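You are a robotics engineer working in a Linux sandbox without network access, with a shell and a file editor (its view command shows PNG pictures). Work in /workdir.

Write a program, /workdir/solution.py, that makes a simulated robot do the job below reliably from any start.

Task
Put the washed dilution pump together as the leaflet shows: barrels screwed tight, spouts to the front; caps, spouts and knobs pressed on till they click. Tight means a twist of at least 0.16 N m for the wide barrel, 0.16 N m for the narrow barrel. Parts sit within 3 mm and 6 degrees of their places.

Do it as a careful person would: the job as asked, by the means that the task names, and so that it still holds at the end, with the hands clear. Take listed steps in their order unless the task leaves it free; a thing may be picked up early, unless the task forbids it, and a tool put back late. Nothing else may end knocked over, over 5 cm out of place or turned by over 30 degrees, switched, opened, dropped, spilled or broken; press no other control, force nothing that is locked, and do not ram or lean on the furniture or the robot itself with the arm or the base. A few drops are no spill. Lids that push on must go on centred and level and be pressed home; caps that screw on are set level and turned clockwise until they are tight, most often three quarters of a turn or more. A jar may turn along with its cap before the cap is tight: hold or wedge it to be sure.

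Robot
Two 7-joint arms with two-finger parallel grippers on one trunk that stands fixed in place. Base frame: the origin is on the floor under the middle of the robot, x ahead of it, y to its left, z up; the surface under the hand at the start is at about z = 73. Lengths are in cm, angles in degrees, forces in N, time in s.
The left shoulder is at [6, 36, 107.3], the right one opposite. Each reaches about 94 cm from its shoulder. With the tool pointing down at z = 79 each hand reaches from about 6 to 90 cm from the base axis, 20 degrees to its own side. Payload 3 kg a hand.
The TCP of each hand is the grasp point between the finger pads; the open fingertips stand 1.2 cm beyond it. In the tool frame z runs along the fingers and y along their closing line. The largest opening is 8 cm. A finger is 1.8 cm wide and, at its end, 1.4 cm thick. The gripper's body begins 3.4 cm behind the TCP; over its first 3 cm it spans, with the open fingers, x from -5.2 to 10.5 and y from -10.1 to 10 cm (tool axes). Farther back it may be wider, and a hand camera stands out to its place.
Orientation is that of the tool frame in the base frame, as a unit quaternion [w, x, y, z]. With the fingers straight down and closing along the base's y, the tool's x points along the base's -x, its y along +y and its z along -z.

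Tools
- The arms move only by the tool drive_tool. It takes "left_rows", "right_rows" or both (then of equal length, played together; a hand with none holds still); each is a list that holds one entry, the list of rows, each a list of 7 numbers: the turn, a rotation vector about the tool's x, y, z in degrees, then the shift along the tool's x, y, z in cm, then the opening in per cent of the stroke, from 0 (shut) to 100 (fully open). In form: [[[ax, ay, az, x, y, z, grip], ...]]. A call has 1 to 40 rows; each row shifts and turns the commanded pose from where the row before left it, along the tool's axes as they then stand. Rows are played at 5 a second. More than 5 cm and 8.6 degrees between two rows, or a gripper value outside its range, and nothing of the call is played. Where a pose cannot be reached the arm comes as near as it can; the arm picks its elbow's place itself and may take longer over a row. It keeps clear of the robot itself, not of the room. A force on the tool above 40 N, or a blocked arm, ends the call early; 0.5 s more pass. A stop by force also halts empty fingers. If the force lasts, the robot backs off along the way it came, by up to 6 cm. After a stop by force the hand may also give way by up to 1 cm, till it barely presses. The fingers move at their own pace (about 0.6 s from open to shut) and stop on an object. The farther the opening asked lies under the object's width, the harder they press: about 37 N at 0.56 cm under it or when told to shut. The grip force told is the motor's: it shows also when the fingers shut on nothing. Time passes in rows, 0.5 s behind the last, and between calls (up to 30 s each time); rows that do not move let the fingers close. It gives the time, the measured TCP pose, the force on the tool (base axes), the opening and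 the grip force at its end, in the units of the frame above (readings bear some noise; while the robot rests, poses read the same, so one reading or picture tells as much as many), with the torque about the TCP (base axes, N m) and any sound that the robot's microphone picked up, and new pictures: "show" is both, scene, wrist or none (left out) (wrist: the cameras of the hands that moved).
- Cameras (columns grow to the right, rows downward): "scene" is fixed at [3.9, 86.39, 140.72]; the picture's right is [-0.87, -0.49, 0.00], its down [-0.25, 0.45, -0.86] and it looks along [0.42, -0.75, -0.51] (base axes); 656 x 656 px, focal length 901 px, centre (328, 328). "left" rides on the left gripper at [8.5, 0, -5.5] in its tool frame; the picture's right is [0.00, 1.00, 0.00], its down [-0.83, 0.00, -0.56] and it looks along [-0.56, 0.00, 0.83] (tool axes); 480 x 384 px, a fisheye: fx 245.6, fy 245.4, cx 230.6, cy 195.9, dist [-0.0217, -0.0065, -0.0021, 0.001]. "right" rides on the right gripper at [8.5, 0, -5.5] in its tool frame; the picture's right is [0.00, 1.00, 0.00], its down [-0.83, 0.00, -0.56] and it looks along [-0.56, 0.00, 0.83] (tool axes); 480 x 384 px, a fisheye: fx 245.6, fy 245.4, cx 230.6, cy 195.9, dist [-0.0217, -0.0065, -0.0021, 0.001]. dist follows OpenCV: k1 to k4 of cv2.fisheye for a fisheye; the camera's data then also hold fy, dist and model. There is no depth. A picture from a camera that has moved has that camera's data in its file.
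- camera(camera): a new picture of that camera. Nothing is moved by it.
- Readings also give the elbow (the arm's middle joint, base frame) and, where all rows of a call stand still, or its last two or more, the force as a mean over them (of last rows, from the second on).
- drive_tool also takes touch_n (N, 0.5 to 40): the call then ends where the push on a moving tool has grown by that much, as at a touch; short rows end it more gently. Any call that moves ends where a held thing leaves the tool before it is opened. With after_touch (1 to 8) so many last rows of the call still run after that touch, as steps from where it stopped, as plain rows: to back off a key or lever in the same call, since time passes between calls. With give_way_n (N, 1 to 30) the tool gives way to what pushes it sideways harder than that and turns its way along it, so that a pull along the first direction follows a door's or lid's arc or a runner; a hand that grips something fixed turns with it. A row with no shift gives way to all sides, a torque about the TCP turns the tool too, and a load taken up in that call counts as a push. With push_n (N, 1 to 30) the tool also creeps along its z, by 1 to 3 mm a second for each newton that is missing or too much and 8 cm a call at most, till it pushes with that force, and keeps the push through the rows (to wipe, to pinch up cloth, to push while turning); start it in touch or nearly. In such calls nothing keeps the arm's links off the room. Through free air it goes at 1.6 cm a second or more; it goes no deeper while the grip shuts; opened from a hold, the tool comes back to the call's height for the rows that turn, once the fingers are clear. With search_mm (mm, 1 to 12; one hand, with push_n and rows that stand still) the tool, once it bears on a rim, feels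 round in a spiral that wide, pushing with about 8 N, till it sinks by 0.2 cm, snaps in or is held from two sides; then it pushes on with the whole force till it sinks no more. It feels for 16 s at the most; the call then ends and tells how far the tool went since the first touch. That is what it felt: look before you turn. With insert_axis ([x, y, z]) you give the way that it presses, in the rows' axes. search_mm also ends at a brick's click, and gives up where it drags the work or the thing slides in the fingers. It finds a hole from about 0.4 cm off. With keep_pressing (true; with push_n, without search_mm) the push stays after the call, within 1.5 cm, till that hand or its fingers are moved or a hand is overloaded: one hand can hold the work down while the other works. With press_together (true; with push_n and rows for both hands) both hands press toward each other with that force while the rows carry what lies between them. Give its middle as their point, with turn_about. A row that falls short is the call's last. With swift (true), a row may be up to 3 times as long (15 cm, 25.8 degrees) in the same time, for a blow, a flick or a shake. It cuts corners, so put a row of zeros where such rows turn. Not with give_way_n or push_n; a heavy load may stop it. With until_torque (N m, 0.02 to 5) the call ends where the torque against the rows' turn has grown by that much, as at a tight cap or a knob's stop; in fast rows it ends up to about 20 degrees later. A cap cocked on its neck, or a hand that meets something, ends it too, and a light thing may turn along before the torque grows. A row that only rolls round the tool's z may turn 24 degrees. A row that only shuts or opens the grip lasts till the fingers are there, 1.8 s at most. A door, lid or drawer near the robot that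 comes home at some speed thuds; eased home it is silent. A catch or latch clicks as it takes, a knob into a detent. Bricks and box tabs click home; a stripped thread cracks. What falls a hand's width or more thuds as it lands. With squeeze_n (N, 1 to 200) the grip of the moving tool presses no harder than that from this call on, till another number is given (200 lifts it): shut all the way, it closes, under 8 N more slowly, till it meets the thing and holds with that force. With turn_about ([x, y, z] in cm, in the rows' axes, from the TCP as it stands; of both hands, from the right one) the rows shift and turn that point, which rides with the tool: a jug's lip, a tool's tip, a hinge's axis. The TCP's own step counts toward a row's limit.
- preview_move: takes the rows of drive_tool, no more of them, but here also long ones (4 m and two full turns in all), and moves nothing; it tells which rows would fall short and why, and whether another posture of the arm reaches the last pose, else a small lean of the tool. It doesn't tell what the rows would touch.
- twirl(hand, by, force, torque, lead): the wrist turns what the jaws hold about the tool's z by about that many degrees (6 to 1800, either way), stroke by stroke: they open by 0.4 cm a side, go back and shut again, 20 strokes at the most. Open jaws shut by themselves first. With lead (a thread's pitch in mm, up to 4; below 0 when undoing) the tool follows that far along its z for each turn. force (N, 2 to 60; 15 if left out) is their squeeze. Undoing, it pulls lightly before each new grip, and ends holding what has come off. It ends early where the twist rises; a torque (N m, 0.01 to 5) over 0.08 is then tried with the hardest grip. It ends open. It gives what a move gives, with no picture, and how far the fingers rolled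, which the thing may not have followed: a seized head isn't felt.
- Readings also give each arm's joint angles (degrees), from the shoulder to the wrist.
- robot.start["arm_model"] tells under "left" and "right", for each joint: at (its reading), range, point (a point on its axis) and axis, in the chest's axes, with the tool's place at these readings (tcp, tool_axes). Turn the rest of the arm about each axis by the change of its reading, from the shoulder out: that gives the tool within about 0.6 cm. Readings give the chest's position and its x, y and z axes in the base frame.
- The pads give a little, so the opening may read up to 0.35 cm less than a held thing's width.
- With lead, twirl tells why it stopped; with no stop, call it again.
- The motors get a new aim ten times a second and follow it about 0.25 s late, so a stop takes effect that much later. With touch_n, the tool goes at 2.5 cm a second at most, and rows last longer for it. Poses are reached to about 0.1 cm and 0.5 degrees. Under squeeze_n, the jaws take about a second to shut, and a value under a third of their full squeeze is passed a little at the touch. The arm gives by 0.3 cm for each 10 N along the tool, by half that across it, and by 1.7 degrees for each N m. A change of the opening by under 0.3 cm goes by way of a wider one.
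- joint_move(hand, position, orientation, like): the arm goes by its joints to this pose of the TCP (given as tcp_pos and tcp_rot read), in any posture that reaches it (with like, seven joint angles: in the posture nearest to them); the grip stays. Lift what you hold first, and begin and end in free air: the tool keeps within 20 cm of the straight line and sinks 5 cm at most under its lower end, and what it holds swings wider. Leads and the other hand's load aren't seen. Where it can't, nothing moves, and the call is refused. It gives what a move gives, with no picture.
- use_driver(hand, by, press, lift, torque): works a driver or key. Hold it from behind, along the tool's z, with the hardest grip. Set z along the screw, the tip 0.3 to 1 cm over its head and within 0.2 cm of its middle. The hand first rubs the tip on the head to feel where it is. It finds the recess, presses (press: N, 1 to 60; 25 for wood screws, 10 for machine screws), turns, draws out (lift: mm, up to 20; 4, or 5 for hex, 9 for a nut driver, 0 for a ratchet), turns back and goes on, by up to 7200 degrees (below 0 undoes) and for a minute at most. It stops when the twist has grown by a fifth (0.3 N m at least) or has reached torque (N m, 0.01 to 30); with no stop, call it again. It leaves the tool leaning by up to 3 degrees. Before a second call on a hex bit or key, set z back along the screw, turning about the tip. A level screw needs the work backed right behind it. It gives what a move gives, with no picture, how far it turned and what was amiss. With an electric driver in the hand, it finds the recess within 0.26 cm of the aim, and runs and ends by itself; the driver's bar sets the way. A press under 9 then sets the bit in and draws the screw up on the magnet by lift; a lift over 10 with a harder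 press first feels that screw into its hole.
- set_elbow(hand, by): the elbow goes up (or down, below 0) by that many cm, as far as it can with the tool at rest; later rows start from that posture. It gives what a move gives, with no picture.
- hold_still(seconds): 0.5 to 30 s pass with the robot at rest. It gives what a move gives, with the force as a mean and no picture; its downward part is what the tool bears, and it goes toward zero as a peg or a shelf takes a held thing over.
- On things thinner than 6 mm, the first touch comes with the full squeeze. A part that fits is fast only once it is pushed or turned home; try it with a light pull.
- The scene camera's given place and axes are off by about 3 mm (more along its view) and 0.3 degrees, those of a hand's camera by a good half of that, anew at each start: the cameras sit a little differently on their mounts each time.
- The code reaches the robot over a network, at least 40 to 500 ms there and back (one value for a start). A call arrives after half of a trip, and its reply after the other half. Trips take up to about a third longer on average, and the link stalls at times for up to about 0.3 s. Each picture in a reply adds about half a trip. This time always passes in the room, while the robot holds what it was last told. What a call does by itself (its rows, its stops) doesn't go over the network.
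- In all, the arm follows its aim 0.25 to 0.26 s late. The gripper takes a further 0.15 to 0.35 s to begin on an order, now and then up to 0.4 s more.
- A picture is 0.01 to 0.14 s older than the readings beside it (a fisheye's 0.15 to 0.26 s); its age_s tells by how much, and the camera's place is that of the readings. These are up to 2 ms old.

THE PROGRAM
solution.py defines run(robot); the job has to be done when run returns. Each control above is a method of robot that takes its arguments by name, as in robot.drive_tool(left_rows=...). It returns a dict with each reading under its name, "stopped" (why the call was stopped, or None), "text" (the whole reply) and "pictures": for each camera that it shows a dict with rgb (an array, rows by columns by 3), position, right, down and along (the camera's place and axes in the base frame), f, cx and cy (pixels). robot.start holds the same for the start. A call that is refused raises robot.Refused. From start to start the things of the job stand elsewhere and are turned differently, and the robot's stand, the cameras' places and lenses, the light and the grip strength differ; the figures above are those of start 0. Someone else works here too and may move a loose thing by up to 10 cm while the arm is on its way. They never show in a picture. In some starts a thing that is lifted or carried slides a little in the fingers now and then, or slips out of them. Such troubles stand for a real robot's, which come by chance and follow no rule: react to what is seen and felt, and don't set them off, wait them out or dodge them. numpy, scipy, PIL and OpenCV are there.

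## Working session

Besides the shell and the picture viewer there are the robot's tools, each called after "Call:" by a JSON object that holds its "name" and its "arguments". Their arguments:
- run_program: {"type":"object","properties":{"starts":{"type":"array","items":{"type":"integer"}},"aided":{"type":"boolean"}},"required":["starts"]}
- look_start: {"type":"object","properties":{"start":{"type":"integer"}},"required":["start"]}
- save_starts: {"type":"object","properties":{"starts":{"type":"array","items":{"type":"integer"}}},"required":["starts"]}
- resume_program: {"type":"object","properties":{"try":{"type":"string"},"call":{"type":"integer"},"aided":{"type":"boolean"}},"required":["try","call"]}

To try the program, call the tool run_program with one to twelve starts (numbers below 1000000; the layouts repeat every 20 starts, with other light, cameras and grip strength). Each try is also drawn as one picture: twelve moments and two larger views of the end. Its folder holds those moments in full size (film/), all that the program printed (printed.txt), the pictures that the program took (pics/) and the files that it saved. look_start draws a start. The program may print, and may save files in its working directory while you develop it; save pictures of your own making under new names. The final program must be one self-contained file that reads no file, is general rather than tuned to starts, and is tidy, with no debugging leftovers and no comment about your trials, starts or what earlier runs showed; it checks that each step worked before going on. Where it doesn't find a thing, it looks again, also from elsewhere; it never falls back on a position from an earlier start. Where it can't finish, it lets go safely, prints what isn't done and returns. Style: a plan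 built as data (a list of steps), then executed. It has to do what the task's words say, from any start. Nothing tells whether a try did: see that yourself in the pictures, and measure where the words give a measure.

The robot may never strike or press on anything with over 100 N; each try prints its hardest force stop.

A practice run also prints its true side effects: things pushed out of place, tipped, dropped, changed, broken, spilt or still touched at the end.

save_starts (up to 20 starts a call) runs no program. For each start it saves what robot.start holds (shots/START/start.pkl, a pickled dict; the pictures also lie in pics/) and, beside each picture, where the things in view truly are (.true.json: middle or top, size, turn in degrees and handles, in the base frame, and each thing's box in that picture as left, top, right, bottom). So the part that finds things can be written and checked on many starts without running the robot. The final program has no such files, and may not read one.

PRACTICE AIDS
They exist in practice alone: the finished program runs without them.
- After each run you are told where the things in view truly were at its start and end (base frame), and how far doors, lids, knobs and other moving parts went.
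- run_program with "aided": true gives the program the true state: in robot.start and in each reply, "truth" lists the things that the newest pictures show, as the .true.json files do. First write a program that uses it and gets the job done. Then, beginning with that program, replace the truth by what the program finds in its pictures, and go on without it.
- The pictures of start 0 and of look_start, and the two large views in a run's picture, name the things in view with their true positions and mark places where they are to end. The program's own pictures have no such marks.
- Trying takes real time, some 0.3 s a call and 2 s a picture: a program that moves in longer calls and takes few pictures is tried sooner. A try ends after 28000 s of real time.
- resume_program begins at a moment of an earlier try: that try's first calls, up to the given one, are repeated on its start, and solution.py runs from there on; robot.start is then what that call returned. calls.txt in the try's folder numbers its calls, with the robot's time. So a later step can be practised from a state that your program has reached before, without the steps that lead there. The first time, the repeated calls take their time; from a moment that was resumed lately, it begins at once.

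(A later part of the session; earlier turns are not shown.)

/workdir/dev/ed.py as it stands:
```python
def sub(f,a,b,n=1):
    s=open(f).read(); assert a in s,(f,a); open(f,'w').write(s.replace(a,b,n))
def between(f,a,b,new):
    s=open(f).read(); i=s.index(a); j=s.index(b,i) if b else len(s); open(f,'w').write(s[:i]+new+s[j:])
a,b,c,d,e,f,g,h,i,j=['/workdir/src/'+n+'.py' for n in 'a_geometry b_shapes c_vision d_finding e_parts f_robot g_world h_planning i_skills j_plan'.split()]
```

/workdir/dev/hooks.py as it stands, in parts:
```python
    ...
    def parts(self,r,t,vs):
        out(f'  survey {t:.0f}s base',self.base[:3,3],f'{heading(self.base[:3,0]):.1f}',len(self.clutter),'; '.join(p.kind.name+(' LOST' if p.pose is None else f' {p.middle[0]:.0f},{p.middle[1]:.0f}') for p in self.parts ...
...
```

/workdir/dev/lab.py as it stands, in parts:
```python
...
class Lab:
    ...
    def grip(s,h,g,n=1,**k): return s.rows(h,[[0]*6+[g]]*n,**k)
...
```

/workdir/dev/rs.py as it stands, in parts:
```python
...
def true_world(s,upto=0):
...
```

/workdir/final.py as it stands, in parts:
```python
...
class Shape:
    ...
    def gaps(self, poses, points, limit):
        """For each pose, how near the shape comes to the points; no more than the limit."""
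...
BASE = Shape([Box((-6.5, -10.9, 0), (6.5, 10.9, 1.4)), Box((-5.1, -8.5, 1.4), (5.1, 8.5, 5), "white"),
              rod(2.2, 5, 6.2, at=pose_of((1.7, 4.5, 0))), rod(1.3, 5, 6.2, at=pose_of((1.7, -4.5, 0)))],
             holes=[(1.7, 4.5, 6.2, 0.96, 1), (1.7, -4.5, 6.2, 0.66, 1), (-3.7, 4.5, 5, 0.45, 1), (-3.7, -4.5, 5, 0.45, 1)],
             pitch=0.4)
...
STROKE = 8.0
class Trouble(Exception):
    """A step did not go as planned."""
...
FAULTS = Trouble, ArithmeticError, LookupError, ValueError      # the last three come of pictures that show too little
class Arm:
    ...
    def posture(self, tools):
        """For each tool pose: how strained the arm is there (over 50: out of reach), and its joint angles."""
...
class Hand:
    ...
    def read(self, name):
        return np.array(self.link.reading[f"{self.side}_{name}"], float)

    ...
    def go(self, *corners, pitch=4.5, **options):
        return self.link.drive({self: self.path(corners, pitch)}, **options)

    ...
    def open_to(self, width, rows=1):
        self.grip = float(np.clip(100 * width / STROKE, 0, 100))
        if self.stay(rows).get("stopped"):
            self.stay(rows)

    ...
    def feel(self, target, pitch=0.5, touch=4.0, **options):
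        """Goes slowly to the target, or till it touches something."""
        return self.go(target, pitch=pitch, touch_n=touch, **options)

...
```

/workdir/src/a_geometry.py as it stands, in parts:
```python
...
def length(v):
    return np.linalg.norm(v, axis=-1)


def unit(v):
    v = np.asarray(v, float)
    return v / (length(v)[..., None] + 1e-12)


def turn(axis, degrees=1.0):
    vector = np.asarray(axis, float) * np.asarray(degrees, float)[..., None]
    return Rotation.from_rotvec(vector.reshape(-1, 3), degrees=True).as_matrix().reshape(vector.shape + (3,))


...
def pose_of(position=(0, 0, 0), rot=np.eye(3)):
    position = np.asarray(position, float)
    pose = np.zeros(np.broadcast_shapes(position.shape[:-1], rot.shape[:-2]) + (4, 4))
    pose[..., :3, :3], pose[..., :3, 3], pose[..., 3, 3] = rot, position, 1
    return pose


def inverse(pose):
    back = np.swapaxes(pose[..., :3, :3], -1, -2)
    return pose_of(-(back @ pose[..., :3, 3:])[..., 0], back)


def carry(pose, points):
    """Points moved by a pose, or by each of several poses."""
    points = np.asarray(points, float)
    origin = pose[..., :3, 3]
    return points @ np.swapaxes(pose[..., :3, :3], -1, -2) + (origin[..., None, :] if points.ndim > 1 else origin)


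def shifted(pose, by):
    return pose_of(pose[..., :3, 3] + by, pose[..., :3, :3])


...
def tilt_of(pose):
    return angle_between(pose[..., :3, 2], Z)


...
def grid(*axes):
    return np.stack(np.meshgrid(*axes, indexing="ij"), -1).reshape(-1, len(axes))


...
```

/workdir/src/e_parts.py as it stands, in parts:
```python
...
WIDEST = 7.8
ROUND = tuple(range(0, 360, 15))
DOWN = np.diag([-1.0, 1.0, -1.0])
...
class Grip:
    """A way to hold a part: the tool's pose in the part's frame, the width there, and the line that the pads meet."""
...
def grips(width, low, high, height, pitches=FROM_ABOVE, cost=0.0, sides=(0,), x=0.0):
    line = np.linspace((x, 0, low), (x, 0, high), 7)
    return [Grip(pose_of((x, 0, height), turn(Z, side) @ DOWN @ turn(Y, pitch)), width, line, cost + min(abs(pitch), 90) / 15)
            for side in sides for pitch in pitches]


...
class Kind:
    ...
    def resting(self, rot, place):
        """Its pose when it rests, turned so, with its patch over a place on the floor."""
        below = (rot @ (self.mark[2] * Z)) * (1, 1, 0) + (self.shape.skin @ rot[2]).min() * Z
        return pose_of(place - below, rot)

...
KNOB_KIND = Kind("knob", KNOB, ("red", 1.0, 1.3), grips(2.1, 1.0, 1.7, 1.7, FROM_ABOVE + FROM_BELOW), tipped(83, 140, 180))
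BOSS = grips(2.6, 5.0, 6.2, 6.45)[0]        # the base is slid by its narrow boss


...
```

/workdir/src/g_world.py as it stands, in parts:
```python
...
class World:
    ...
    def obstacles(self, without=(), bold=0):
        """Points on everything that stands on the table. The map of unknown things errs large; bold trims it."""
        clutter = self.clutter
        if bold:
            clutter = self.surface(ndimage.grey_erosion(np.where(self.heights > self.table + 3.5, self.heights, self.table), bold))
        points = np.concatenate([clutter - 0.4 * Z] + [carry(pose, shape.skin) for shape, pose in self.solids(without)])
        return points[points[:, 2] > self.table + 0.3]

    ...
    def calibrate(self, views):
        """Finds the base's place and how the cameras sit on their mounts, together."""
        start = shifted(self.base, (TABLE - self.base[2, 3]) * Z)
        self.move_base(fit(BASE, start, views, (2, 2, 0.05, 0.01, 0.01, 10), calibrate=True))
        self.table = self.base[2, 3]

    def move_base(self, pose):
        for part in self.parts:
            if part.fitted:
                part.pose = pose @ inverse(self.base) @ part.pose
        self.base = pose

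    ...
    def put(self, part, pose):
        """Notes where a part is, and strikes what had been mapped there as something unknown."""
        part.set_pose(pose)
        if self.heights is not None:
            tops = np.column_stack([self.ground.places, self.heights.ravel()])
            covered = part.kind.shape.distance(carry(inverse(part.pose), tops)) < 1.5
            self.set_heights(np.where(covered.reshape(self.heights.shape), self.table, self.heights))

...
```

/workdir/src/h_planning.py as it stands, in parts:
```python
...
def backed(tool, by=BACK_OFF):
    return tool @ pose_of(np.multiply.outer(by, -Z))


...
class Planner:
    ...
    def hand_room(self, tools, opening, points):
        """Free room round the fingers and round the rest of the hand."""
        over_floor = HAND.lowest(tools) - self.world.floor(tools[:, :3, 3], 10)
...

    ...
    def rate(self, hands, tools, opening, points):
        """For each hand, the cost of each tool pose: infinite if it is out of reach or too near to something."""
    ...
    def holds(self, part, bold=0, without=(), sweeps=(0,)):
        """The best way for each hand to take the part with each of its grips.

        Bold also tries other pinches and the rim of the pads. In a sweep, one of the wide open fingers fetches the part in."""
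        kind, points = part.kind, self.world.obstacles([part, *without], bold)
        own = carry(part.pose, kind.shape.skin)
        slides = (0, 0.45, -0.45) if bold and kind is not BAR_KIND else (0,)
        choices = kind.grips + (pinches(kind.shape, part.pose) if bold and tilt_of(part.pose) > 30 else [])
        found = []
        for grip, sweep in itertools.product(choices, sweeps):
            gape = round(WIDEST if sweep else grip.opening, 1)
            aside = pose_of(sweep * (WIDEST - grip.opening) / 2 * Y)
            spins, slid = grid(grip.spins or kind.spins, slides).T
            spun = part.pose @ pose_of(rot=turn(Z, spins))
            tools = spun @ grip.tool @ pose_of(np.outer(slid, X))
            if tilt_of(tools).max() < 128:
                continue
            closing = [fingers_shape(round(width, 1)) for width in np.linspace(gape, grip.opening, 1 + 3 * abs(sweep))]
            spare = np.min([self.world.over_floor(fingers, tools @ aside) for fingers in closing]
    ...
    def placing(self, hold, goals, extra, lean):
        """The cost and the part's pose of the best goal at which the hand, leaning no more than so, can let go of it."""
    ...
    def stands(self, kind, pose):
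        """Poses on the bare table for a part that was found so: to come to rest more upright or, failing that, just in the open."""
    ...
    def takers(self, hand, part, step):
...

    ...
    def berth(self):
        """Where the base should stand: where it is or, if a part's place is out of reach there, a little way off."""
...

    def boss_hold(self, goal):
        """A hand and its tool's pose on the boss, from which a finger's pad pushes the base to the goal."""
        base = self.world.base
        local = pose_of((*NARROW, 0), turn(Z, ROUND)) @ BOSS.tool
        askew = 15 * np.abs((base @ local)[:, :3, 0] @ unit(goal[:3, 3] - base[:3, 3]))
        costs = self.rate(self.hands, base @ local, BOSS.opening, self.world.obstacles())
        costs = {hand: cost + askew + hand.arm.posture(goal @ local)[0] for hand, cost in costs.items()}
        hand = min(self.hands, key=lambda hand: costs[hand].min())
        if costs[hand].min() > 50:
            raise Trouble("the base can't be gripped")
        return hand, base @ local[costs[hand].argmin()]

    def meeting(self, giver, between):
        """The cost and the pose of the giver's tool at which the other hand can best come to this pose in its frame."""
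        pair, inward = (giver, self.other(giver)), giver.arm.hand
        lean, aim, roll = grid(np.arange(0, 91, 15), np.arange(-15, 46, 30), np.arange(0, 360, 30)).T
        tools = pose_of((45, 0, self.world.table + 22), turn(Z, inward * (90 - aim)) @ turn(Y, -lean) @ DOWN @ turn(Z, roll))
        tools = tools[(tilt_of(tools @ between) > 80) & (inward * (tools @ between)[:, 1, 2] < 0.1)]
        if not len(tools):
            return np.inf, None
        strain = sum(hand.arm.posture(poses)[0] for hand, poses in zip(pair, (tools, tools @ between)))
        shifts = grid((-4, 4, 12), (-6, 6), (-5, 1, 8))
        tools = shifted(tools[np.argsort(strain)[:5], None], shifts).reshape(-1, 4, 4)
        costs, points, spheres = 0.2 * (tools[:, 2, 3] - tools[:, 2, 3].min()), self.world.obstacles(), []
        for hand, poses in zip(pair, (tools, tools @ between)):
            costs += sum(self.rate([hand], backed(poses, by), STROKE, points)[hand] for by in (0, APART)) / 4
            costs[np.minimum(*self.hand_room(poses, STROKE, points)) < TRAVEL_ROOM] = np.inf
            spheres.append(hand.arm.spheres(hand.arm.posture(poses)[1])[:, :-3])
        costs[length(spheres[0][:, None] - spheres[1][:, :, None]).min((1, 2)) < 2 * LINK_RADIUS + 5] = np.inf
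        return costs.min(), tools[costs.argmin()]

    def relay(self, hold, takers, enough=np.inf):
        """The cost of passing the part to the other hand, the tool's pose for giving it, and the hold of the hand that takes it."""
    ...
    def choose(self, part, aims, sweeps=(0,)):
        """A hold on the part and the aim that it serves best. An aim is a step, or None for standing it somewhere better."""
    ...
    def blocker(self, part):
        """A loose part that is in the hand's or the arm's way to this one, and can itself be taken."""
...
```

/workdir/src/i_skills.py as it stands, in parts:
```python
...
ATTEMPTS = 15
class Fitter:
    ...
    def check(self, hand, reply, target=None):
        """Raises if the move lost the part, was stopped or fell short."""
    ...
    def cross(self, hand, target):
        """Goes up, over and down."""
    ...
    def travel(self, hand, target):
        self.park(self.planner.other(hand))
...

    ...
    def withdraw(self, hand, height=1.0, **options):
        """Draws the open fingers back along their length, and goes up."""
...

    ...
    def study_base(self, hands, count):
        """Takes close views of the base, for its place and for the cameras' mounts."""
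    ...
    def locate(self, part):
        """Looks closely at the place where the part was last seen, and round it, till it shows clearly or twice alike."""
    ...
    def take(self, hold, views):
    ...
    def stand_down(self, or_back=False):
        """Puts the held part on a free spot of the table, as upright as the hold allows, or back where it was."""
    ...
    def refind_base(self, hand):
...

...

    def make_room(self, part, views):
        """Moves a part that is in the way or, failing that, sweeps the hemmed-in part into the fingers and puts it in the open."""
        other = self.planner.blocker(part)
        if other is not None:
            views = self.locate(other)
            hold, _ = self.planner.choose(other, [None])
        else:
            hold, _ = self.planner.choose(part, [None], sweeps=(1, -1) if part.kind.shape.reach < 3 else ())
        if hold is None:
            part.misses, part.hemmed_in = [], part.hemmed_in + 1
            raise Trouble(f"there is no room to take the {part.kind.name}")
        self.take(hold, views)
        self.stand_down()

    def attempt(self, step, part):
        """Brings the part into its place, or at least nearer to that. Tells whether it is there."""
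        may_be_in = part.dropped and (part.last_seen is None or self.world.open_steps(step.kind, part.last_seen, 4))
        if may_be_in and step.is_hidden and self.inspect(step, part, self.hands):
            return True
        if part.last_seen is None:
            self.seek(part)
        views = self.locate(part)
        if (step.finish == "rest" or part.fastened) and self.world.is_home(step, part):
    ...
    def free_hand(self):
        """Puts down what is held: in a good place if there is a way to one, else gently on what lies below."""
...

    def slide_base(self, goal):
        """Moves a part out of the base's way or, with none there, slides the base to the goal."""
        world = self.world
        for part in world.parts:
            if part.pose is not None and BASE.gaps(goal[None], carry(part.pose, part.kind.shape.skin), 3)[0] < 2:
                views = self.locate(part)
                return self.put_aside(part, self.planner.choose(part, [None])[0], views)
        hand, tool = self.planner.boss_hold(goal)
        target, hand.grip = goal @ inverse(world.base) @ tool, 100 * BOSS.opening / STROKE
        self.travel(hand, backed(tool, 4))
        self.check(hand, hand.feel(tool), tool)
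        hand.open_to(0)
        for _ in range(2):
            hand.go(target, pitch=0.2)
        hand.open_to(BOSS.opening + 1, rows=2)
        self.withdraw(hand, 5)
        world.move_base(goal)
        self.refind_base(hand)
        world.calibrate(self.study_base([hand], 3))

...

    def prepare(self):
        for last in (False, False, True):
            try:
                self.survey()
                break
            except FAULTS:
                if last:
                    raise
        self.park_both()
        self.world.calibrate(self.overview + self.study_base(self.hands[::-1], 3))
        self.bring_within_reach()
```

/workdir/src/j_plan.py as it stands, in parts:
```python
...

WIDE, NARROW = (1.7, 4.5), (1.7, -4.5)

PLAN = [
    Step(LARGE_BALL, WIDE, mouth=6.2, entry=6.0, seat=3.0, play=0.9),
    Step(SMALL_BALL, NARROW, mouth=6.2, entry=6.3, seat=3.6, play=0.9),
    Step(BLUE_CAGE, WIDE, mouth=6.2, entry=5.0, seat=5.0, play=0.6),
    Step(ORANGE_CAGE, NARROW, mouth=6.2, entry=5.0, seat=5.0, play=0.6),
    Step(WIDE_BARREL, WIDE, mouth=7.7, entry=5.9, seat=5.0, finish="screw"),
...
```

View /workdir/v/a.png

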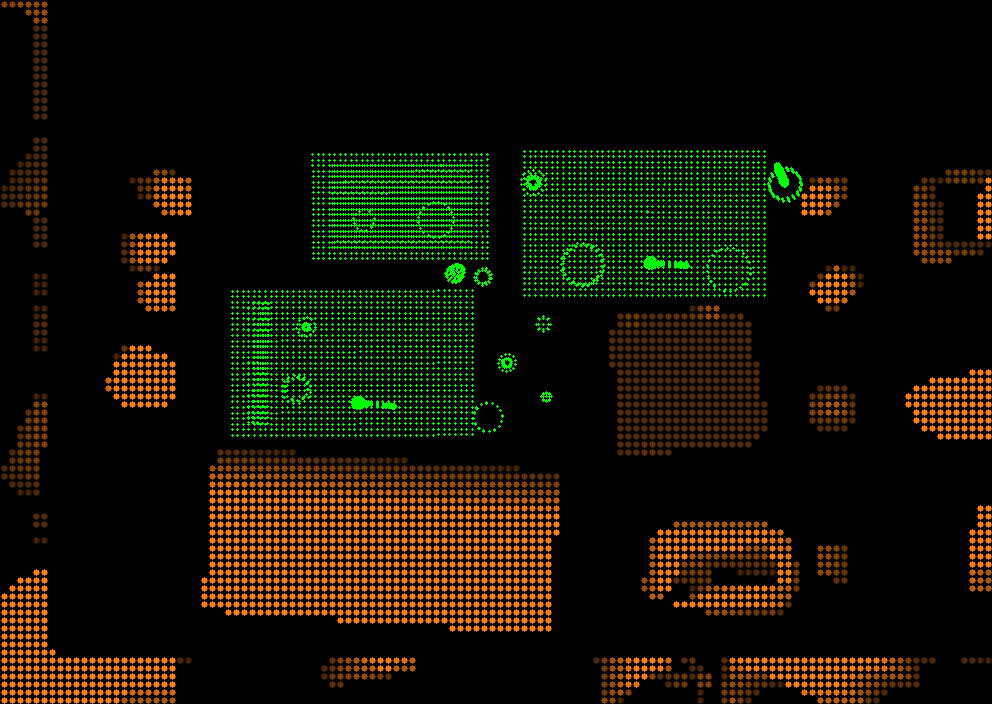

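```bash
cd /workdir; sed -n '/^def finger_pieces/,/^def fingers_shape/p' src/b_shapes.py; grep -n "^KNOB" -A2 src/b_shapes.py; cat > /tmp/e.py <<'E'
exec(open('dev/ed.py').read())
sub(h,'gape = round(WIDEST if sweep else grip.opening, 1)','gape = round(WIDEST if sweep else min(grip.opening, grip.width + 0.7) if bold > 1 else grip.opening, 1)')
sub(h,'Bold also tries other pinches and the rim of the pads. In a sweep, one of the wide open fingers fetches the part in.','Bold also tries other pinches, the rim of the pads and a narrower gape.\n        In a sweep, one of the wide open fingers fetches the part in.')
E
python3 /tmp/e.py; cat > /tmp/d.py <<'E'
from dev.rs import *
F,W,P=true_world(18,0)
for p in W.parts[13:]:
    for b in (2,3): H=why(P,p,b)
    for sw in ((0,),(1,-1)):
        H,_=P.choose(p,[None],sweeps=sw); print(p.middle,H and (H.tool,H.gape,H.cost,P.hand_room(H.tool[None],H.gape,W.obstacles([p]))))
    print(P.blocker(p))
E
dev/py /tmp/d.py
```

```text
def finger_pieces(opening, inset=0.0):
    pieces = []
    for side in (1, -1):
        face = side * opening / 2
        pieces.append(Box((-0.9, face + side * inset, -0.75), (0.9, face + side * 1.5, 1.15)))
        pieces.append(Box((-1.05, face + side * max(0.3, 5 * inset), -2.0), (1.05, face + side * 2.2, -0.6)))
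        pieces.append(Box((-1.1, face + side * max(0.3, 5 * inset), -4.0), (1.1, face + side * 2.75, -2.0)))
    return pieces


@functools.lru_cache(maxsize=None)
def gripper_shape(opening):
    """What the hand hides from its own camera, in the tool frame."""
    return Shape([Box((-2.1, -10.2, -10.0), (2.1, 10.2, -3.3))] + finger_pieces(opening, 0.2))


@functools.lru_cache(maxsize=None)
def fingers_shape(opening):
252:KNOB = Shape([Round([(0.8, 0), (0.8, 0.5), (1.05, 0.85), (1.05, 1.62), (0.87, 1.88)], "red")],
253-             holes=[(0, 0, 0, 0.32, -1)], pitch=0.15)
254-SPOUT_BENDS = [(0, 0, 3.0), (0, 0, 5.3), (0.3, 0, 6.0), (1, 0, 6.3), (3.25, 0, 6.3), (3.95, 0, 6.0), (4.25, 0, 5.3), (4.25, 0, 4.1)]
poses, fingers ok, body ok, left, right: [246   0   0   0   0] holds []
poses, fingers ok, body ok, left, right: [246   0   0   0   0] holds []
[73.9  5.  74.2] None
[73.9  5.  74.2] None
Part(kind=Kind(name='narrow plunger', shape=<lib.Shape object at 0x7f08020cb890>, mark=('white', 1.15, 1.4), grips=[Grip(tool=array([[-1.  ,  0.  ,  0.  ,  0.  ],
       [ 0.  ,  1.  ,  0.  ,  0.  ],
       [ 0.  ,  0.  , -1.  ,  7.35],
       [ 0.  ,  0.  ,  0.  ,  1.  ]]), width=0.9, line=array([[0.  , 0.  , 5.5 ],
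       [0.  , 0.  , 5.83],
       [0.  , 0.  , 6.17],
       [0.  , 0.  , 6.5 ],
       [0.  , 0.  , 6.83],
       [0.  , 0.  , 7.17],
       [0.  , 0.  , 7.5 ]]), cost=0.0, spins=()), Grip(tool=array([[-0.97,  0.  , -0.26,  0.  ],
       [ 0.  ,  1.  ,  0.  ,  0.  ],
       [ 0.26,  0.  , -0.97,  7.35],
       [ 0.  ,  0.  ,  0.  ,  1.  ]]), width=0.9, line=array([[0.  , 0.  , 5.5 ],
       [0.  , 0.  , 5.83],
       [0.  , 0.  , 6.17],
       [0.  , 0.  , 6.5 ],
       [0.  , 0.  , 6.83],
       [0.  , 0.  , 7.17],
       [0.  , 0.  , 7.5 ]]), cost=1.0, spins=()), Grip(tool=array([[-0.97,  0.  ,  0.26,  0.  ],
       [ 0.  ,  1.  ,  0.  ,  0.  ],
       [-0.26,  0.  , -0.97,  7.35],
       [ 0.  ,  0.  ,  0.  ,  1.  ]]), width=0.9, line=array([[0.  , 0.  , 5.5 ],
       [0.  , 0.  , 5.83],
       [0.  , 0.  , 6.17],
       [0.  , 0.  , 6.5 ],
       [0.  , 0.  , 6.83],
       [0.  , 0.  , 7.17],
       [0.  , 0.  , 7.5 ]]), cost=1.0, spins=()), Grip(tool=array([[-0.87,  0.  , -0.5 ,  0.  ],
       [ 0.  ,  1.  ,  0.  ,  0.  ],
       [ 0.5 ,  0.  , -0.87,  7.35],
       [ 0.  ,  0.  ,  0.  ,  1.  ]]), width=0.9, line=array([[0.  , 0.  , 5.5 ],
       [0.  , 0.  , 5.83],
       [0.  , 0.  , 6.17],
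       [0.  , 0.  , 6.5 ],
       [0.  , 0.  , 6.83],
       [0.  , 0.  , 7.17],
       [0.  , 0.  , 7.5 ]]), cost=2.0, spins=()), Grip(tool=array([[-0.87,  0.  ,  0.5 ,  0.  ],
       [ 0.  ,  1.  ,  0.  ,  0.  ],
       [-0.5 ,  0.  , -0.87,  7.35],
       [ 0.  ,  0.  ,  0.  ,  1.  ]]), width=0.9, line=array([[0.  , 0.  , 5.5 ],
       [0.  , 0.  , 5.83],
       [0.  , 0.  , 6.17],
       [0.  , 0.  , 6.5 ],
       [0.  , 0.  , 6.83],
       [0.  , 0.  , 7.17],
       [0.  , 0.  , 7.5 ]]), cost=2.0, spins=()), Grip(tool=array([[-0.71,  0.  , -0.71,  0.  ],
       [ 0.  ,  1.  ,  0.  ,  0.  ],
       [ 0.71,  0.  , -0.71,  7.35],
       [ 0.  ,  0.  ,  0.  ,  1.  ]]), width=0.9, line=array([[0.  , 0.  , 5.5 ],
       [0.  , 0.  , 5.83],
       [0.  , 0.  , 6.17],
       [0.  , 0.  , 6.5 ],
       [0.  , 0.  , 6.83],
       [0.  , 0.  , 7.17],
       [0.  , 0.  , 7.5 ]]), cost=3.0, spins=()), Grip(tool=array([[-0.71,  0.  ,  0.71,  0.  ],
       [ 0.  ,  1.  ,  0.  ,  0.  ],
       [-0.71,  0.  , -0.71,  7.35],
       [ 0.  ,  0.  ,  0.  ,  1.  ]]), width=0.9, line=array([[0.  , 0.  , 5.5 ],
       [0.  , 0.  , 5.83],
       [0.  , 0.  , 6.17],
       [0.  , 0.  , 6.5 ],
       [0.  , 0.  , 6.83],
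       [0.  , 0.  , 7.17],
       [0.  , 0.  , 7.5 ]]), cost=3.0, spins=()), Grip(tool=array([[-0.5 ,  0.  , -0.87,  0.  ],
       [ 0.  ,  1.  ,  0.  ,  0.  ],
       [ 0.87,  0.  , -0.5 ,  7.35],
       [ 0.  ,  0.  ,  0.  ,  1.  ]]), width=0.9, line=array([[0.  , 0.  , 5.5 ],
       [0.  , 0.  , 5.83],
       [0.  , 0.  , 6.17],
       [0.  , 0.  , 6.5 ],
       [0.  , 0.  , 6.83],
       [0.  , 0.  , 7.17],
       [0.  , 0.  , 7.5 ]]), cost=4.0, spins=()), Grip(tool=array([[-0.5 ,  0.  ,  0.87,  0.  ],
       [ 0.  ,  1.  ,  0.  ,  0.  ],
       [-0.87,  0.  , -0.5 ,  7.35],
       [ 0.  ,  0.  ,  0.  ,  1.  ]]), width=0.9, line=array([[0.  , 0.  , 5.5 ],
       [0.  , 0.  , 5.83],
       [0.  , 0.  , 6.17],
       [0.  , 0.  , 6.5 ],
       [0.  , 0.  , 6.83],
       [0.  , 0.  , 7.17],
       [0.  , 0.  , 7.5 ]]), cost=4.0, spins=()), Grip(tool=array([[-0.26,  0.  , -0.97,  0.  ],
       [ 0.  ,  1.  ,  0.  ,  0.  ],
       [ 0.97,  0.  , -0.26,  7.35],
       [ 0.  ,  0.  ,  0.  ,  1.  ]]), width=0.9, line=array([[0.  , 0.  , 5.5 ],
       [0.  , 0.  , 5.83],
       [0.  , 0.  , 6.17],
       [0.  , 0.  , 6.5 ],
       [0.  , 0.  , 6.83],
       [0.  , 0.  , 7.17],
       [0.  , 0.  , 7.5 ]]), cost=5.0, spins=()), Grip(tool=array([[-0.26,  0.  ,  0.97,  0.  ],
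       [ 0.  ,  1.  ,  0.  ,  0.  ],
       [-0.97,  0.  , -0.26,  7.35],
       [ 0.  ,  0.  ,  0.  ,  1.  ]]), width=0.9, line=array([[0.  , 0.  , 5.5 ],
       [0.  , 0.  , 5.83],
       [0.  , 0.  , 6.17],
       [0.  , 0.  , 6.5 ],
       [0.  , 0.  , 6.83],
       [0.  , 0.  , 7.17],
       [0.  , 0.  , 7.5 ]]), cost=5.0, spins=()), Grip(tool=array([[-0.  ,  0.  , -1.  ,  0.  ],
       [ 0.  ,  1.  ,  0.  ,  0.  ],
       [ 1.  ,  0.  , -0.  ,  7.35],
       [ 0.  ,  0.  ,  0.  ,  1.  ]]), width=0.9, line=array([[0.  , 0.  , 5.5 ],
       [0.  , 0.  , 5.83],
       [0.  , 0.  , 6.17],
       [0.  , 0.  , 6.5 ],
       [0.  , 0.  , 6.83],
       [0.  , 0.  , 7.17],
       [0.  , 0.  , 7.5 ]]), cost=6.0, spins=()), Grip(tool=array([[-0.  ,  0.  ,  1.  ,  0.  ],
       [ 0.  ,  1.  ,  0.  ,  0.  ],
       [-1.  ,  0.  , -0.  ,  7.35],
       [ 0.  ,  0.  ,  0.  ,  1.  ]]), width=0.9, line=array([[0.  , 0.  , 5.5 ],
       [0.  , 0.  , 5.83],
       [0.  , 0.  , 6.17],
       [0.  , 0.  , 6.5 ],
       [0.  , 0.  , 6.83],
       [0.  , 0.  , 7.17],
       [0.  , 0.  , 7.5 ]]), cost=6.0, spins=()), Grip(tool=array([[-0.26,  0.  , -0.97,  0.  ],
       [ 0.  ,  1.  ,  0.  ,  0.  ],
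       [ 0.97,  0.  , -0.26,  3.2 ],
       [ 0.  ,  0.  ,  0.  ,  1.  ]]), width=0.9, line=array([[0.  , 0.  , 2.5 ],
       [0.  , 0.  , 2.75],
       [0.  , 0.  , 3.  ],
       [0.  , 0.  , 3.25],
       [0.  , 0.  , 3.5 ],
       [0.  , 0.  , 3.75],
       [0.  , 0.  , 4.  ]]), cost=5.0, spins=()), Grip(tool=array([[-0.26,  0.  ,  0.97,  0.  ],
       [ 0.  ,  1.  ,  0.  ,  0.  ],
       [-0.97,  0.  , -0.26,  3.2 ],
       [ 0.  ,  0.  ,  0.  ,  1.  ]]), width=0.9, line=array([[0.  , 0.  , 2.5 ],
       [0.  , 0.  , 2.75],
       [0.  , 0.  , 3.  ],
       [0.  , 0.  , 3.25],
       [0.  , 0.  , 3.5 ],
       [0.  , 0.  , 3.75],
       [0.  , 0.  , 4.  ]]), cost=5.0, spins=()), Grip(tool=array([[-0. ,  0. , -1. ,  0. ],
       [ 0. ,  1. ,  0. ,  0. ],
       [ 1. ,  0. , -0. ,  3.2],
       [ 0. ,  0. ,  0. ,  1. ]]), width=0.9, line=array([[0.  , 0.  , 2.5 ],
       [0.  , 0.  , 2.75],
       [0.  , 0.  , 3.  ],
       [0.  , 0.  , 3.25],
       [0.  , 0.  , 3.5 ],
       [0.  , 0.  , 3.75],
       [0.  , 0.  , 4.  ]]), cost=6.0, spins=()), Grip(tool=array([[-0. ,  0. ,  1. ,  0. ],
       [ 0. ,  1. ,  0. ,  0. ],
       [-1. ,  0. , -0. ,  3.2],
       [ 0. ,  0. ,  0. ,  1. ]]), width=0.9, line=array([[0.  , 0.  , 2.5 ],
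       [0.  , 0.  , 2.75],
       [0.  , 0.  , 3.  ],
       [0.  , 0.  , 3.25],
       [0.  , 0.  , 3.5 ],
       [0.  , 0.  , 3.75],
       [0.  , 0.  , 4.  ]]), cost=6.0, spins=()), Grip(tool=array([[ 0.26,  0.  , -0.97,  0.  ],
       [ 0.  ,  1.  ,  0.  ,  0.  ],
       [ 0.97,  0.  ,  0.26,  3.2 ],
       [ 0.  ,  0.  ,  0.  ,  1.  ]]), width=0.9, line=array([[0.  , 0.  , 2.5 ],
       [0.  , 0.  , 2.75],
       [0.  , 0.  , 3.  ],
       [0.  , 0.  , 3.25],
       [0.  , 0.  , 3.5 ],
       [0.  , 0.  , 3.75],
       [0.  , 0.  , 4.  ]]), cost=6.0, spins=()), Grip(tool=array([[ 0.26,  0.  ,  0.97,  0.  ],
       [ 0.  ,  1.  ,  0.  ,  0.  ],
       [-0.97,  0.  ,  0.26,  3.2 ],
       [ 0.  ,  0.  ,  0.  ,  1.  ]]), width=0.9, line=array([[0.  , 0.  , 2.5 ],
       [0.  , 0.  , 2.75],
       [0.  , 0.  , 3.  ],
       [0.  , 0.  , 3.25],
       [0.  , 0.  , 3.5 ],
       [0.  , 0.  , 3.75],
       [0.  , 0.  , 4.  ]]), cost=6.0, spins=()), Grip(tool=array([[ 0.5 ,  0.  , -0.87,  0.  ],
       [ 0.  ,  1.  ,  0.  ,  0.  ],
       [ 0.87,  0.  ,  0.5 ,  3.2 ],
       [ 0.  ,  0.  ,  0.  ,  1.  ]]), width=0.9, line=array([[0.  , 0.  , 2.5 ],
       [0.  , 0.  , 2.75],
       [0.  , 0.  , 3.  ],
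       [0.  , 0.  , 3.25],
       [0.  , 0.  , 3.5 ],
       [0.  , 0.  , 3.75],
       [0.  , 0.  , 4.  ]]), cost=6.0, spins=()), Grip(tool=array([[ 0.5 ,  0.  ,  0.87,  0.  ],
       [ 0.  ,  1.  ,  0.  ,  0.  ],
       [-0.87,  0.  ,  0.5 ,  3.2 ],
       [ 0.  ,  0.  ,  0.  ,  1.  ]]), width=0.9, line=array([[0.  , 0.  , 2.5 ],
       [0.  , 0.  , 2.75],
       [0.  , 0.  , 3.  ],
       [0.  , 0.  , 3.25],
       [0.  , 0.  , 3.5 ],
       [0.  , 0.  , 3.75],
       [0.  , 0.  , 4.  ]]), cost=6.0, spins=())], lies=(array([ 0., 18.,  0.]), array([ 0., 96.,  0.])), spins=(0, 15, 30, 45, 60, 75, 90, 105, 120, 135, 150, 165, 180, 195, 210, 225, 240, 255, 270, 285, 300, 315, 330, 345)), pose=array([[-0.31,  0.95, -0.  , 67.13],
       [-0.95, -0.31, -0.  , 23.76],
       [-0.01,  0.  ,  1.  , 74.07],
       [ 0.  ,  0.  ,  0.  ,  1.  ]]), last_seen=array([67.12, 23.76, 78.75]), fitted=False, fastened=False, dropped=False, searches=0, hemmed_in=0, misses=[])
poses, fingers ok, body ok, left, right: [532   2   0   0   0] holds []
poses, fingers ok, body ok, left, right: [532   2   0   0   0] holds []
[73.4  1.6 73.9] None
[73.4  1.6 73.9] None
Part(kind=Kind(name='narrow plunger', shape=<lib.Shape object at 0x7f08020cb890>, mark=('white', 1.15, 1.4), grips=[Grip(tool=array([[-1.  ,  0.  ,  0.  ,  0.  ],
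       [ 0.  ,  1.  ,  0.  ,  0.  ],
       [ 0.  ,  0.  , -1.  ,  7.35],
       [ 0.  ,  0.  ,  0.  ,  1.  ]]), width=0.9, line=array([[0.  , 0.  , 5.5 ],
       [0.  , 0.  , 5.83],
       [0.  , 0.  , 6.17],
       [0.  , 0.  , 6.5 ],
       [0.  , 0.  , 6.83],
       [0.  , 0.  , 7.17],
       [0.  , 0.  , 7.5 ]]), cost=0.0, spins=()), Grip(tool=array([[-0.97,  0.  , -0.26,  0.  ],
       [ 0.  ,  1.  ,  0.  ,  0.  ],
       [ 0.26,  0.  , -0.97,  7.35],
       [ 0.  ,  0.  ,  0.  ,  1.  ]]), width=0.9, line=array([[0.  , 0.  , 5.5 ],
       [0.  , 0.  , 5.83],
       [0.  , 0.  , 6.17],
       [0.  , 0.  , 6.5 ],
       [0.  , 0.  , 6.83],
       [0.  , 0.  , 7.17],
       [0.  , 0.  , 7.5 ]]), cost=1.0, spins=()), Grip(tool=array([[-0.97,  0.  ,  0.26,  0.  ],
       [ 0.  ,  1.  ,  0.  ,  0.  ],
       [-0.26,  0.  , -0.97,  7.35],
       [ 0.  ,  0.  ,  0.  ,  1.  ]]), width=0.9, line=array([[0.  , 0.  , 5.5 ],
       [0.  , 0.  , 5.83],
       [0.  , 0.  , 6.17],
       [0.  , 0.  , 6.5 ],
       [0.  , 0.  , 6.83],
       [0.  , 0.  , 7.17],
       [0.  , 0.  , 7.5 ]]), cost=1.0, spins=()), Grip(tool=array([[-0.87,  0.  , -0.5 ,  0.  ],
       [ 0.  ,  1.  ,  0.  ,  0.  ],
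       [ 0.5 ,  0.  , -0.87,  7.35],
       [ 0.  ,  0.  ,  0.  ,  1.  ]]), width=0.9, line=array([[0.  , 0.  , 5.5 ],
       [0.  , 0.  , 5.83],
       [0.  , 0.  , 6.17],
       [0.  , 0.  , 6.5 ],
       [0.  , 0.  , 6.83],
       [0.  , 0.  , 7.17],
       [0.  , 0.  , 7.5 ]]), cost=2.0, spins=()), Grip(tool=array([[-0.87,  0.  ,  0.5 ,  0.  ],
       [ 0.  ,  1.  ,  0.  ,  0.  ],
       [-0.5 ,  0.  , -0.87,  7.35],
       [ 0.  ,  0.  ,  0.  ,  1.  ]]), width=0.9, line=array([[0.  , 0.  , 5.5 ],
       [0.  , 0.  , 5.83],
       [0.  , 0.  , 6.17],
       [0.  , 0.  , 6.5 ],
       [0.  , 0.  , 6.83],
       [0.  , 0.  , 7.17],
       [0.  , 0.  , 7.5 ]]), cost=2.0, spins=()), Grip(tool=array([[-0.71,  0.  , -0.71,  0.  ],
       [ 0.  ,  1.  ,  0.  ,  0.  ],
       [ 0.71,  0.  , -0.71,  7.35],
       [ 0.  ,  0.  ,  0.  ,  1.  ]]), width=0.9, line=array([[0.  , 0.  , 5.5 ],
       [0.  , 0.  , 5.83],
       [0.  , 0.  , 6.17],
       [0.  , 0.  , 6.5 ],
       [0.  , 0.  , 6.83],
       [0.  , 0.  , 7.17],
       [0.  , 0.  , 7.5 ]]), cost=3.0, spins=()), Grip(tool=array([[-0.71,  0.  ,  0.71,  0.  ],
       [ 0.  ,  1.  ,  0.  ,  0.  ],
       [-0.71,  0.  , -0.71,  7.35],
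       [ 0.  ,  0.  ,  0.  ,  1.  ]]), width=0.9, line=array([[0.  , 0.  , 5.5 ],
       [0.  , 0.  , 5.83],
       [0.  , 0.  , 6.17],
       [0.  , 0.  , 6.5 ],
       [0.  , 0.  , 6.83],
       [0.  , 0.  , 7.17],
       [0.  , 0.  , 7.5 ]]), cost=3.0, spins=()), Grip(tool=array([[-0.5 ,  0.  , -0.87,  0.  ],
       [ 0.  ,  1.  ,  0.  ,  0.  ],
       [ 0.87,  0.  , -0.5 ,  7.35],
       [ 0.  ,  0.  ,  0.  ,  1.  ]]), width=0.9, line=array([[0.  , 0.  , 5.5 ],
       [0.  , 0.  , 5.83],
       [0.  , 0.  , 6.17],
       [0.  , 0.  , 6.5 ],
       [0.  , 0.  , 6.83],
       [0.  , 0.  , 7.17],
       [0.  , 0.  , 7.5 ]]), cost=4.0, spins=()), Grip(tool=array([[-0.5 ,  0.  ,  0.87,  0.  ],
       [ 0.  ,  1.  ,  0.  ,  0.  ],
       [-0.87,  0.  , -0.5 ,  7.35],
       [ 0.  ,  0.  ,  0.  ,  1.  ]]), width=0.9, line=array([[0.  , 0.  , 5.5 ],
       [0.  , 0.  , 5.83],
       [0.  , 0.  , 6.17],
       [0.  , 0.  , 6.5 ],
       [0.  , 0.  , 6.83],
       [0.  , 0.  , 7.17],
       [0.  , 0.  , 7.5 ]]), cost=4.0, spins=()), Grip(tool=array([[-0.26,  0.  , -0.97,  0.  ],
       [ 0.  ,  1.  ,  0.  ,  0.  ],
       [ 0.97,  0.  , -0.26,  7.35],
       [ 0.  ,  0.  ,  0.  ,  1.  ]]), width=0.9, line=array([[0.  , 0.  , 5.5 ],
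       [0.  , 0.  , 5.83],
       [0.  , 0.  , 6.17],
       [0.  , 0.  , 6.5 ],
       [0.  , 0.  , 6.83],
       [0.  , 0.  , 7.17],
       [0.  , 0.  , 7.5 ]]), cost=5.0, spins=()), Grip(tool=array([[-0.26,  0.  ,  0.97,  0.  ],
       [ 0.  ,  1.  ,  0.  ,  0.  ],
       [-0.97,  0.  , -0.26,  7.35],
       [ 0.  ,  0.  ,  0.  ,  1.  ]]), width=0.9, line=array([[0.  , 0.  , 5.5 ],
       [0.  , 0.  , 5.83],
       [0.  , 0.  , 6.17],
       [0.  , 0.  , 6.5 ],
       [0.  , 0.  , 6.83],
       [0.  , 0.  , 7.17],
       [0.  , 0.  , 7.5 ]]), cost=5.0, spins=()), Grip(tool=array([[-0.  ,  0.  , -1.  ,  0.  ],
       [ 0.  ,  1.  ,  0.  ,  0.  ],
       [ 1.  ,  0.  , -0.  ,  7.35],
       [ 0.  ,  0.  ,  0.  ,  1.  ]]), width=0.9, line=array([[0.  , 0.  , 5.5 ],
       [0.  , 0.  , 5.83],
       [0.  , 0.  , 6.17],
       [0.  , 0.  , 6.5 ],
       [0.  , 0.  , 6.83],
       [0.  , 0.  , 7.17],
       [0.  , 0.  , 7.5 ]]), cost=6.0, spins=()), Grip(tool=array([[-0.  ,  0.  ,  1.  ,  0.  ],
       [ 0.  ,  1.  ,  0.  ,  0.  ],
       [-1.  ,  0.  , -0.  ,  7.35],
       [ 0.  ,  0.  ,  0.  ,  1.  ]]), width=0.9, line=array([[0.  , 0.  , 5.5 ],
       [0.  , 0.  , 5.83],
       [0.  , 0.  , 6.17],
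       [0.  , 0.  , 6.5 ],
       [0.  , 0.  , 6.83],
       [0.  , 0.  , 7.17],
       [0.  , 0.  , 7.5 ]]), cost=6.0, spins=()), Grip(tool=array([[-0.26,  0.  , -0.97,  0.  ],
       [ 0.  ,  1.  ,  0.  ,  0.  ],
       [ 0.97,  0.  , -0.26,  3.2 ],
       [ 0.  ,  0.  ,  0.  ,  1.  ]]), width=0.9, line=array([[0.  , 0.  , 2.5 ],
       [0.  , 0.  , 2.75],
       [0.  , 0.  , 3.  ],
       [0.  , 0.  , 3.25],
       [0.  , 0.  , 3.5 ],
       [0.  , 0.  , 3.75],
       [0.  , 0.  , 4.  ]]), cost=5.0, spins=()), Grip(tool=array([[-0.26,  0.  ,  0.97,  0.  ],
       [ 0.  ,  1.  ,  0.  ,  0.  ],
       [-0.97,  0.  , -0.26,  3.2 ],
       [ 0.  ,  0.  ,  0.  ,  1.  ]]), width=0.9, line=array([[0.  , 0.  , 2.5 ],
       [0.  , 0.  , 2.75],
       [0.  , 0.  , 3.  ],
       [0.  , 0.  , 3.25],
       [0.  , 0.  , 3.5 ],
       [0.  , 0.  , 3.75],
       [0.  , 0.  , 4.  ]]), cost=5.0, spins=()), Grip(tool=array([[-0. ,  0. , -1. ,  0. ],
       [ 0. ,  1. ,  0. ,  0. ],
       [ 1. ,  0. , -0. ,  3.2],
       [ 0. ,  0. ,  0. ,  1. ]]), width=0.9, line=array([[0.  , 0.  , 2.5 ],
       [0.  , 0.  , 2.75],
       [0.  , 0.  , 3.  ],
       [0.  , 0.  , 3.25],
       [0.  , 0.  , 3.5 ],
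       [0.  , 0.  , 3.75],
       [0.  , 0.  , 4.  ]]), cost=6.0, spins=()), Grip(tool=array([[-0. ,  0. ,  1. ,  0. ],
       [ 0. ,  1. ,  0. ,  0. ],
       [-1. ,  0. , -0. ,  3.2],
       [ 0. ,  0. ,  0. ,  1. ]]), width=0.9, line=array([[0.  , 0.  , 2.5 ],
       [0.  , 0.  , 2.75],
       [0.  , 0.  , 3.  ],
       [0.  , 0.  , 3.25],
       [0.  , 0.  , 3.5 ],
       [0.  , 0.  , 3.75],
       [0.  , 0.  , 4.  ]]), cost=6.0, spins=()), Grip(tool=array([[ 0.26,  0.  , -0.97,  0.  ],
       [ 0.  ,  1.  ,  0.  ,  0.  ],
       [ 0.97,  0.  ,  0.26,  3.2 ],
       [ 0.  ,  0.  ,  0.  ,  1.  ]]), width=0.9, line=array([[0.  , 0.  , 2.5 ],
       [0.  , 0.  , 2.75],
       [0.  , 0.  , 3.  ],
       [0.  , 0.  , 3.25],
       [0.  , 0.  , 3.5 ],
       [0.  , 0.  , 3.75],
       [0.  , 0.  , 4.  ]]), cost=6.0, spins=()), Grip(tool=array([[ 0.26,  0.  ,  0.97,  0.  ],
       [ 0.  ,  1.  ,  0.  ,  0.  ],
       [-0.97,  0.  ,  0.26,  3.2 ],
       [ 0.  ,  0.  ,  0.  ,  1.  ]]), width=0.9, line=array([[0.  , 0.  , 2.5 ],
       [0.  , 0.  , 2.75],
       [0.  , 0.  , 3.  ],
       [0.  , 0.  , 3.25],
       [0.  , 0.  , 3.5 ],
       [0.  , 0.  , 3.75],
       [0.  , 0.  , 4.  ]]), cost=6.0, spins=()), Grip(tool=array([[ 0.5 ,  0.  , -0.87,  0.  ],
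       [ 0.  ,  1.  ,  0.  ,  0.  ],
       [ 0.87,  0.  ,  0.5 ,  3.2 ],
       [ 0.  ,  0.  ,  0.  ,  1.  ]]), width=0.9, line=array([[0.  , 0.  , 2.5 ],
       [0.  , 0.  , 2.75],
       [0.  , 0.  , 3.  ],
       [0.  , 0.  , 3.25],
       [0.  , 0.  , 3.5 ],
       [0.  , 0.  , 3.75],
       [0.  , 0.  , 4.  ]]), cost=6.0, spins=()), Grip(tool=array([[ 0.5 ,  0.  ,  0.87,  0.  ],
       [ 0.  ,  1.  ,  0.  ,  0.  ],
       [-0.87,  0.  ,  0.5 ,  3.2 ],
       [ 0.  ,  0.  ,  0.  ,  1.  ]]), width=0.9, line=array([[0.  , 0.  , 2.5 ],
       [0.  , 0.  , 2.75],
       [0.  , 0.  , 3.  ],
       [0.  , 0.  , 3.25],
       [0.  , 0.  , 3.5 ],
       [0.  , 0.  , 3.75],
       [0.  , 0.  , 4.  ]]), cost=6.0, spins=())], lies=(array([ 0., 18.,  0.]), array([ 0., 96.,  0.])), spins=(0, 15, 30, 45, 60, 75, 90, 105, 120, 135, 150, 165, 180, 195, 210, 225, 240, 255, 270, 285, 300, 315, 330, 345)), pose=array([[-0.31,  0.95, -0.  , 67.13],
       [-0.95, -0.31, -0.  , 23.76],
       [-0.01,  0.  ,  1.  , 74.07],
       [ 0.  ,  0.  ,  0.  ,  1.  ]]), last_seen=array([67.12, 23.76, 78.75]), fitted=False, fastened=False, dropped=False, searches=0, hemmed_in=0, misses=[])
```

```bash
cd /workdir; cat > /tmp/e.py <<'E'
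exec(open('dev/ed.py').read())
sub(e,'''BOSS = grips(2.6, 5.0, 6.2, 6.45)[0]        # the base is slid by its narrow boss
''','''
WIDE, NARROW = (1.7, 4.5), (1.7, -4.5)      # the base's bosses, by which it can be slid
BOSS_GRIPS = [Grip(pose_of((*place, 6.45), DOWN), width, None, 0) for place, width in ((WIDE, 4.4), (NARROW, 2.6))]
''')
sub(j,'''WIDE, NARROW = (1.7, 4.5), (1.7, -4.5)

''','')
between(h,'    def boss_hold(','    def meeting(','''    def towing(self, goal):
        """A hand, its grip on a boss and its tool's pose there, from which a finger's pad pushes the base toward the goal."""
        base, found = self.world.base, []
        for grip in BOSS_GRIPS:
            local, way = grip.tool @ pose_of(rot=turn(Z, ROUND)), ((goal - base) @ grip.tool)[:3, 3]
            lever = length(np.cross(base[:3, :2] @ grip.tool[:2, 3], unit(way)))
            extra = 15 * np.abs((base @ local)[:, :3, 0] @ unit(way)) + 3 * lever - 20 * length(way)
            for hand, costs in self.rate(self.hands, base @ local, grip.opening, self.world.obstacles()).items():
                costs = np.where(hand.arm.posture(goal @ local)[0] < 50, costs + extra, np.inf)
                found.append((costs.min(), hand, grip, base @ local[costs.argmin()]))
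        cost, *best = min(found, key=lambda item: item[0])
        if np.isinf(cost):
            raise Trouble("the base can't be gripped")
        return best

''')
sub(h,'shifts = grid((-4, 4, 12), (-6, 6), (-5, 1, 8))','shifts = grid((-4, 4, 12, 20), (-6, 6), (-5, 1, 8))')
between(i,'    def slide_base(','    def prepare(','''    def tow(self, goal):
        """Slides the base by one of its bosses, and sees where it has got to."""
        hand, grip, tool = self.planner.towing(goal)
        hand.grip = 100 * grip.opening / STROKE
        self.travel(hand, backed(tool, 4))
        self.check(hand, hand.feel(tool), tool)
        hand.open_to(0)
        hand.go(goal @ inverse(self.world.base) @ tool, pitch=0.2)
        hand.open_to(grip.opening + 1, rows=2)
        self.withdraw(hand, 5)
        self.world.move_base(goal)
        self.refind_base(hand)
        self.world.calibrate(self.study_base([hand], 3))

    def bring_within_reach(self):
        """Slides the base to its berth. Parts in its way are put aside; if it hems them in, it first makes way sideways."""
        world, goal = self.world, self.planner.berth()
        sideways = shifted(goal, (world.base[0, 3] - goal[0, 3]) * X)
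        for _ in range(ATTEMPTS):
            if all(length(((goal - world.base) @ grip.tool)[:2, 3]) < 0.5 for grip in BOSS_GRIPS):
                return
            in_way = [part for part in world.parts if part.pose is not None
                      and BASE.gaps(goal[None], carry(part.pose, part.kind.shape.skin), 3)[0] < 2]
            part = next((part for part in in_way if self.planner.choose(part, [None])[0]), None)
            try:
                if part:
                    self.put_aside(part, self.locate(part))
                elif in_way and length((world.base - sideways)[:2, 3]) < 1:
                    return
                else:
                    self.tow(sideways if in_way else goal)
            except FAULTS as trouble:
                print(f"  {trouble}")
                self.free_hand()

''')
between(i,'    def make_room(','    def attempt(','''    def put_aside(self, part, views, sweeps=(0,)):
        hold, _ = self.planner.choose(part, [None], sweeps)
        if hold is None:
            part.misses, part.hemmed_in = [], part.hemmed_in + 1
            raise Trouble(f"there is no room to take the {part.kind.name}")
        self.take(hold, views)
        self.stand_down()

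    def make_room(self, part, views):
        """Moves a part that is in the way or, failing that, sweeps the hemmed-in part into the fingers and puts it in the open."""
        other = self.planner.blocker(part)
        if other is not None:
            self.put_aside(other, self.locate(other))
        else:
            self.put_aside(part, views, (1, -1) if part.kind.shape.reach < 3 else ())

''')
E
python3 /tmp/e.py; cat > /tmp/d.py <<'E'
from dev.rs import *
F,W,P=true_world(18,0)
G=shifted(W.base,(-2.94,3.27,0)); S=shifted(W.base,(0,3.27,0))
h,g,T=P.towing(S); print(h.side,g.width,T[:3,3],T[:3,0]); W.move_base(S)
for p in W.parts[::-1]:
    if BASE.gaps(G[None], carry(p.pose, p.kind.shape.skin), 3)[0] < 2:
        H,_=P.choose(p,[None]); print(p.kind.name,p.middle,tilt_of(p.pose),H and (H.hand.side,H.cost))
        if H:
            c,g=P.placing(H,*P.stands(p.kind,p.pose)); print(c,g[:3,3],tilt_of(g)); W.put(p,g)
h,g,T=P.towing(G); print(h.side,g.width,T[:3,3],T[:3,0]); W.move_base(G)
for step,p in zip(PLAN,W.parts):
    t=time.time(); H,aim=P.choose(p,[*step.ways,None])
    print(p.kind.name,p.middle,H and (H.hand.side,round(float(H.cost),1)),aim and ('relay' if aim.relayed else 'halt' if aim.toll else 'direct'),round(time.time()-t))
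    p.pose,p.fitted=W.base@step.home,True
E
dev/py /tmp/d.py 2>&1 | cut -c1-200 | tail -30
```

```text
left 2.6 [80.47 16.47 79.41] [1. 0. 0.]
knob [73.4  1.6 73.9] 179.9998379381087 ('left', np.float64(6.401217816990509))
51.354180845949216 [68.25 -1.75 74.84] 179.99983794035762
knob [73.9  5.  74.2] 148.99999999961858 ('right', np.float64(9.703997792741488))
52.44494393386848 [ 62.09 -10.4   75.01] 148.99999999961858
left 2.6 [80.47 19.74 79.41] [-0.  1.  0.]
large ball [67.5 -5.9 73.9] ('left', 0.5) direct 0
small ball [58.4 -6.3 73.6] ('left', 3.8) direct 0
blue cage [85.19 -4.68 75.19] ('right', 5.0) direct 0
orange cage [62.66 -1.4  74.28] ('left', 0.1) direct 1
wide barrel [ 74.88 -10.83  77.98] ('left', 2.8) direct 0
narrow barrel [59.36 24.94 78.04] ('left', 0.1) direct 0
wide plunger [ 86.  -35.7  78. ] ('right', 8.1) direct 0
narrow plunger [67.12 23.76 78.75] ('left', 0.0) direct 0
blue cap [ 74.28 -29.11  74.43] ('right', 7.0) direct 0
orange cap [55.84  0.99 73.57] ('left', 4.7) direct 0
spout [ 74.98 -21.27  77.23] ('right', 0.1) None 7
spout [57.43 15.29 77.04] ('left', 6.9) direct 3
handle bar [62.62 29.73 75.17] ('left', 8.0) direct 1
knob [62.21 -9.92 74.21] ('right', 7.1) None 5
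knob [68.25 -1.77 73.9 ] ('right', 21.7) None 2
```

```bash
cd /workdir; cat > /tmp/d.py <<'E'
from dev.rs import *
F,W,P=true_world(18,10)
W.put(W.parts[13],KNOB_KIND.resting(turn(Y,140),np.array([62,-10,73.]))); W.put(W.parts[14],KNOB_KIND.resting(turn(Y,180),np.array([68,-2,73.])))
W.move_base(shifted(W.base,(-2.94,3.27,0)))
p=W.parts[10]
me=P.meeting
def m(g,b):
    r=me(g,b); print('   meeting',r[0]); return r
P.meeting=m
Hs=P.holds(p,0); print([(h.hand.side[0],h.grip.width,round(float(h.cost)),round(180-float(tilt_of(h.inside)))) for h in Hs if h.grip.width>1],len(Hs),[k for k,h in enumerate(Hs) if h.grip.width>1])
for k in (10,11):
    T=P.takers(P.hands[0],p,PLAN[k]); print(k,[(round(float(t.cost)),t.grip.tool[:3,2].round(2).tolist()) for t in T])
    for h in [h for h in Hs if h.grip.width>1]:
        print(h.grip.tool[:3,2],P.relay(h,T)[0])
E
dev/py /tmp/d.py 2>&1 | cut -c1-400 | tail -40
```

```text
[('r', 1.46, 13, 45)] 76 [52]
10 [(16, [0.0, -0.71, -0.71]), (17, [0.0, -0.5, -0.87])]
[ 0.35  0.61 -0.71] inf
11 [(11, [0.0, -0.26, -0.97]), (11, [0.0, -0.5, -0.87]), (12, [0.09, -0.0, -1.0]), (12, [0.0, 0.0, -1.0]), (13, [0.09, -0.26, -0.96]), (14, [0.09, -0.5, -0.86]), (15, [0.09, 0.26, -0.96]), (16, [0.09, -0.7, -0.7])]
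[ 0.35  0.61 -0.71] inf
```

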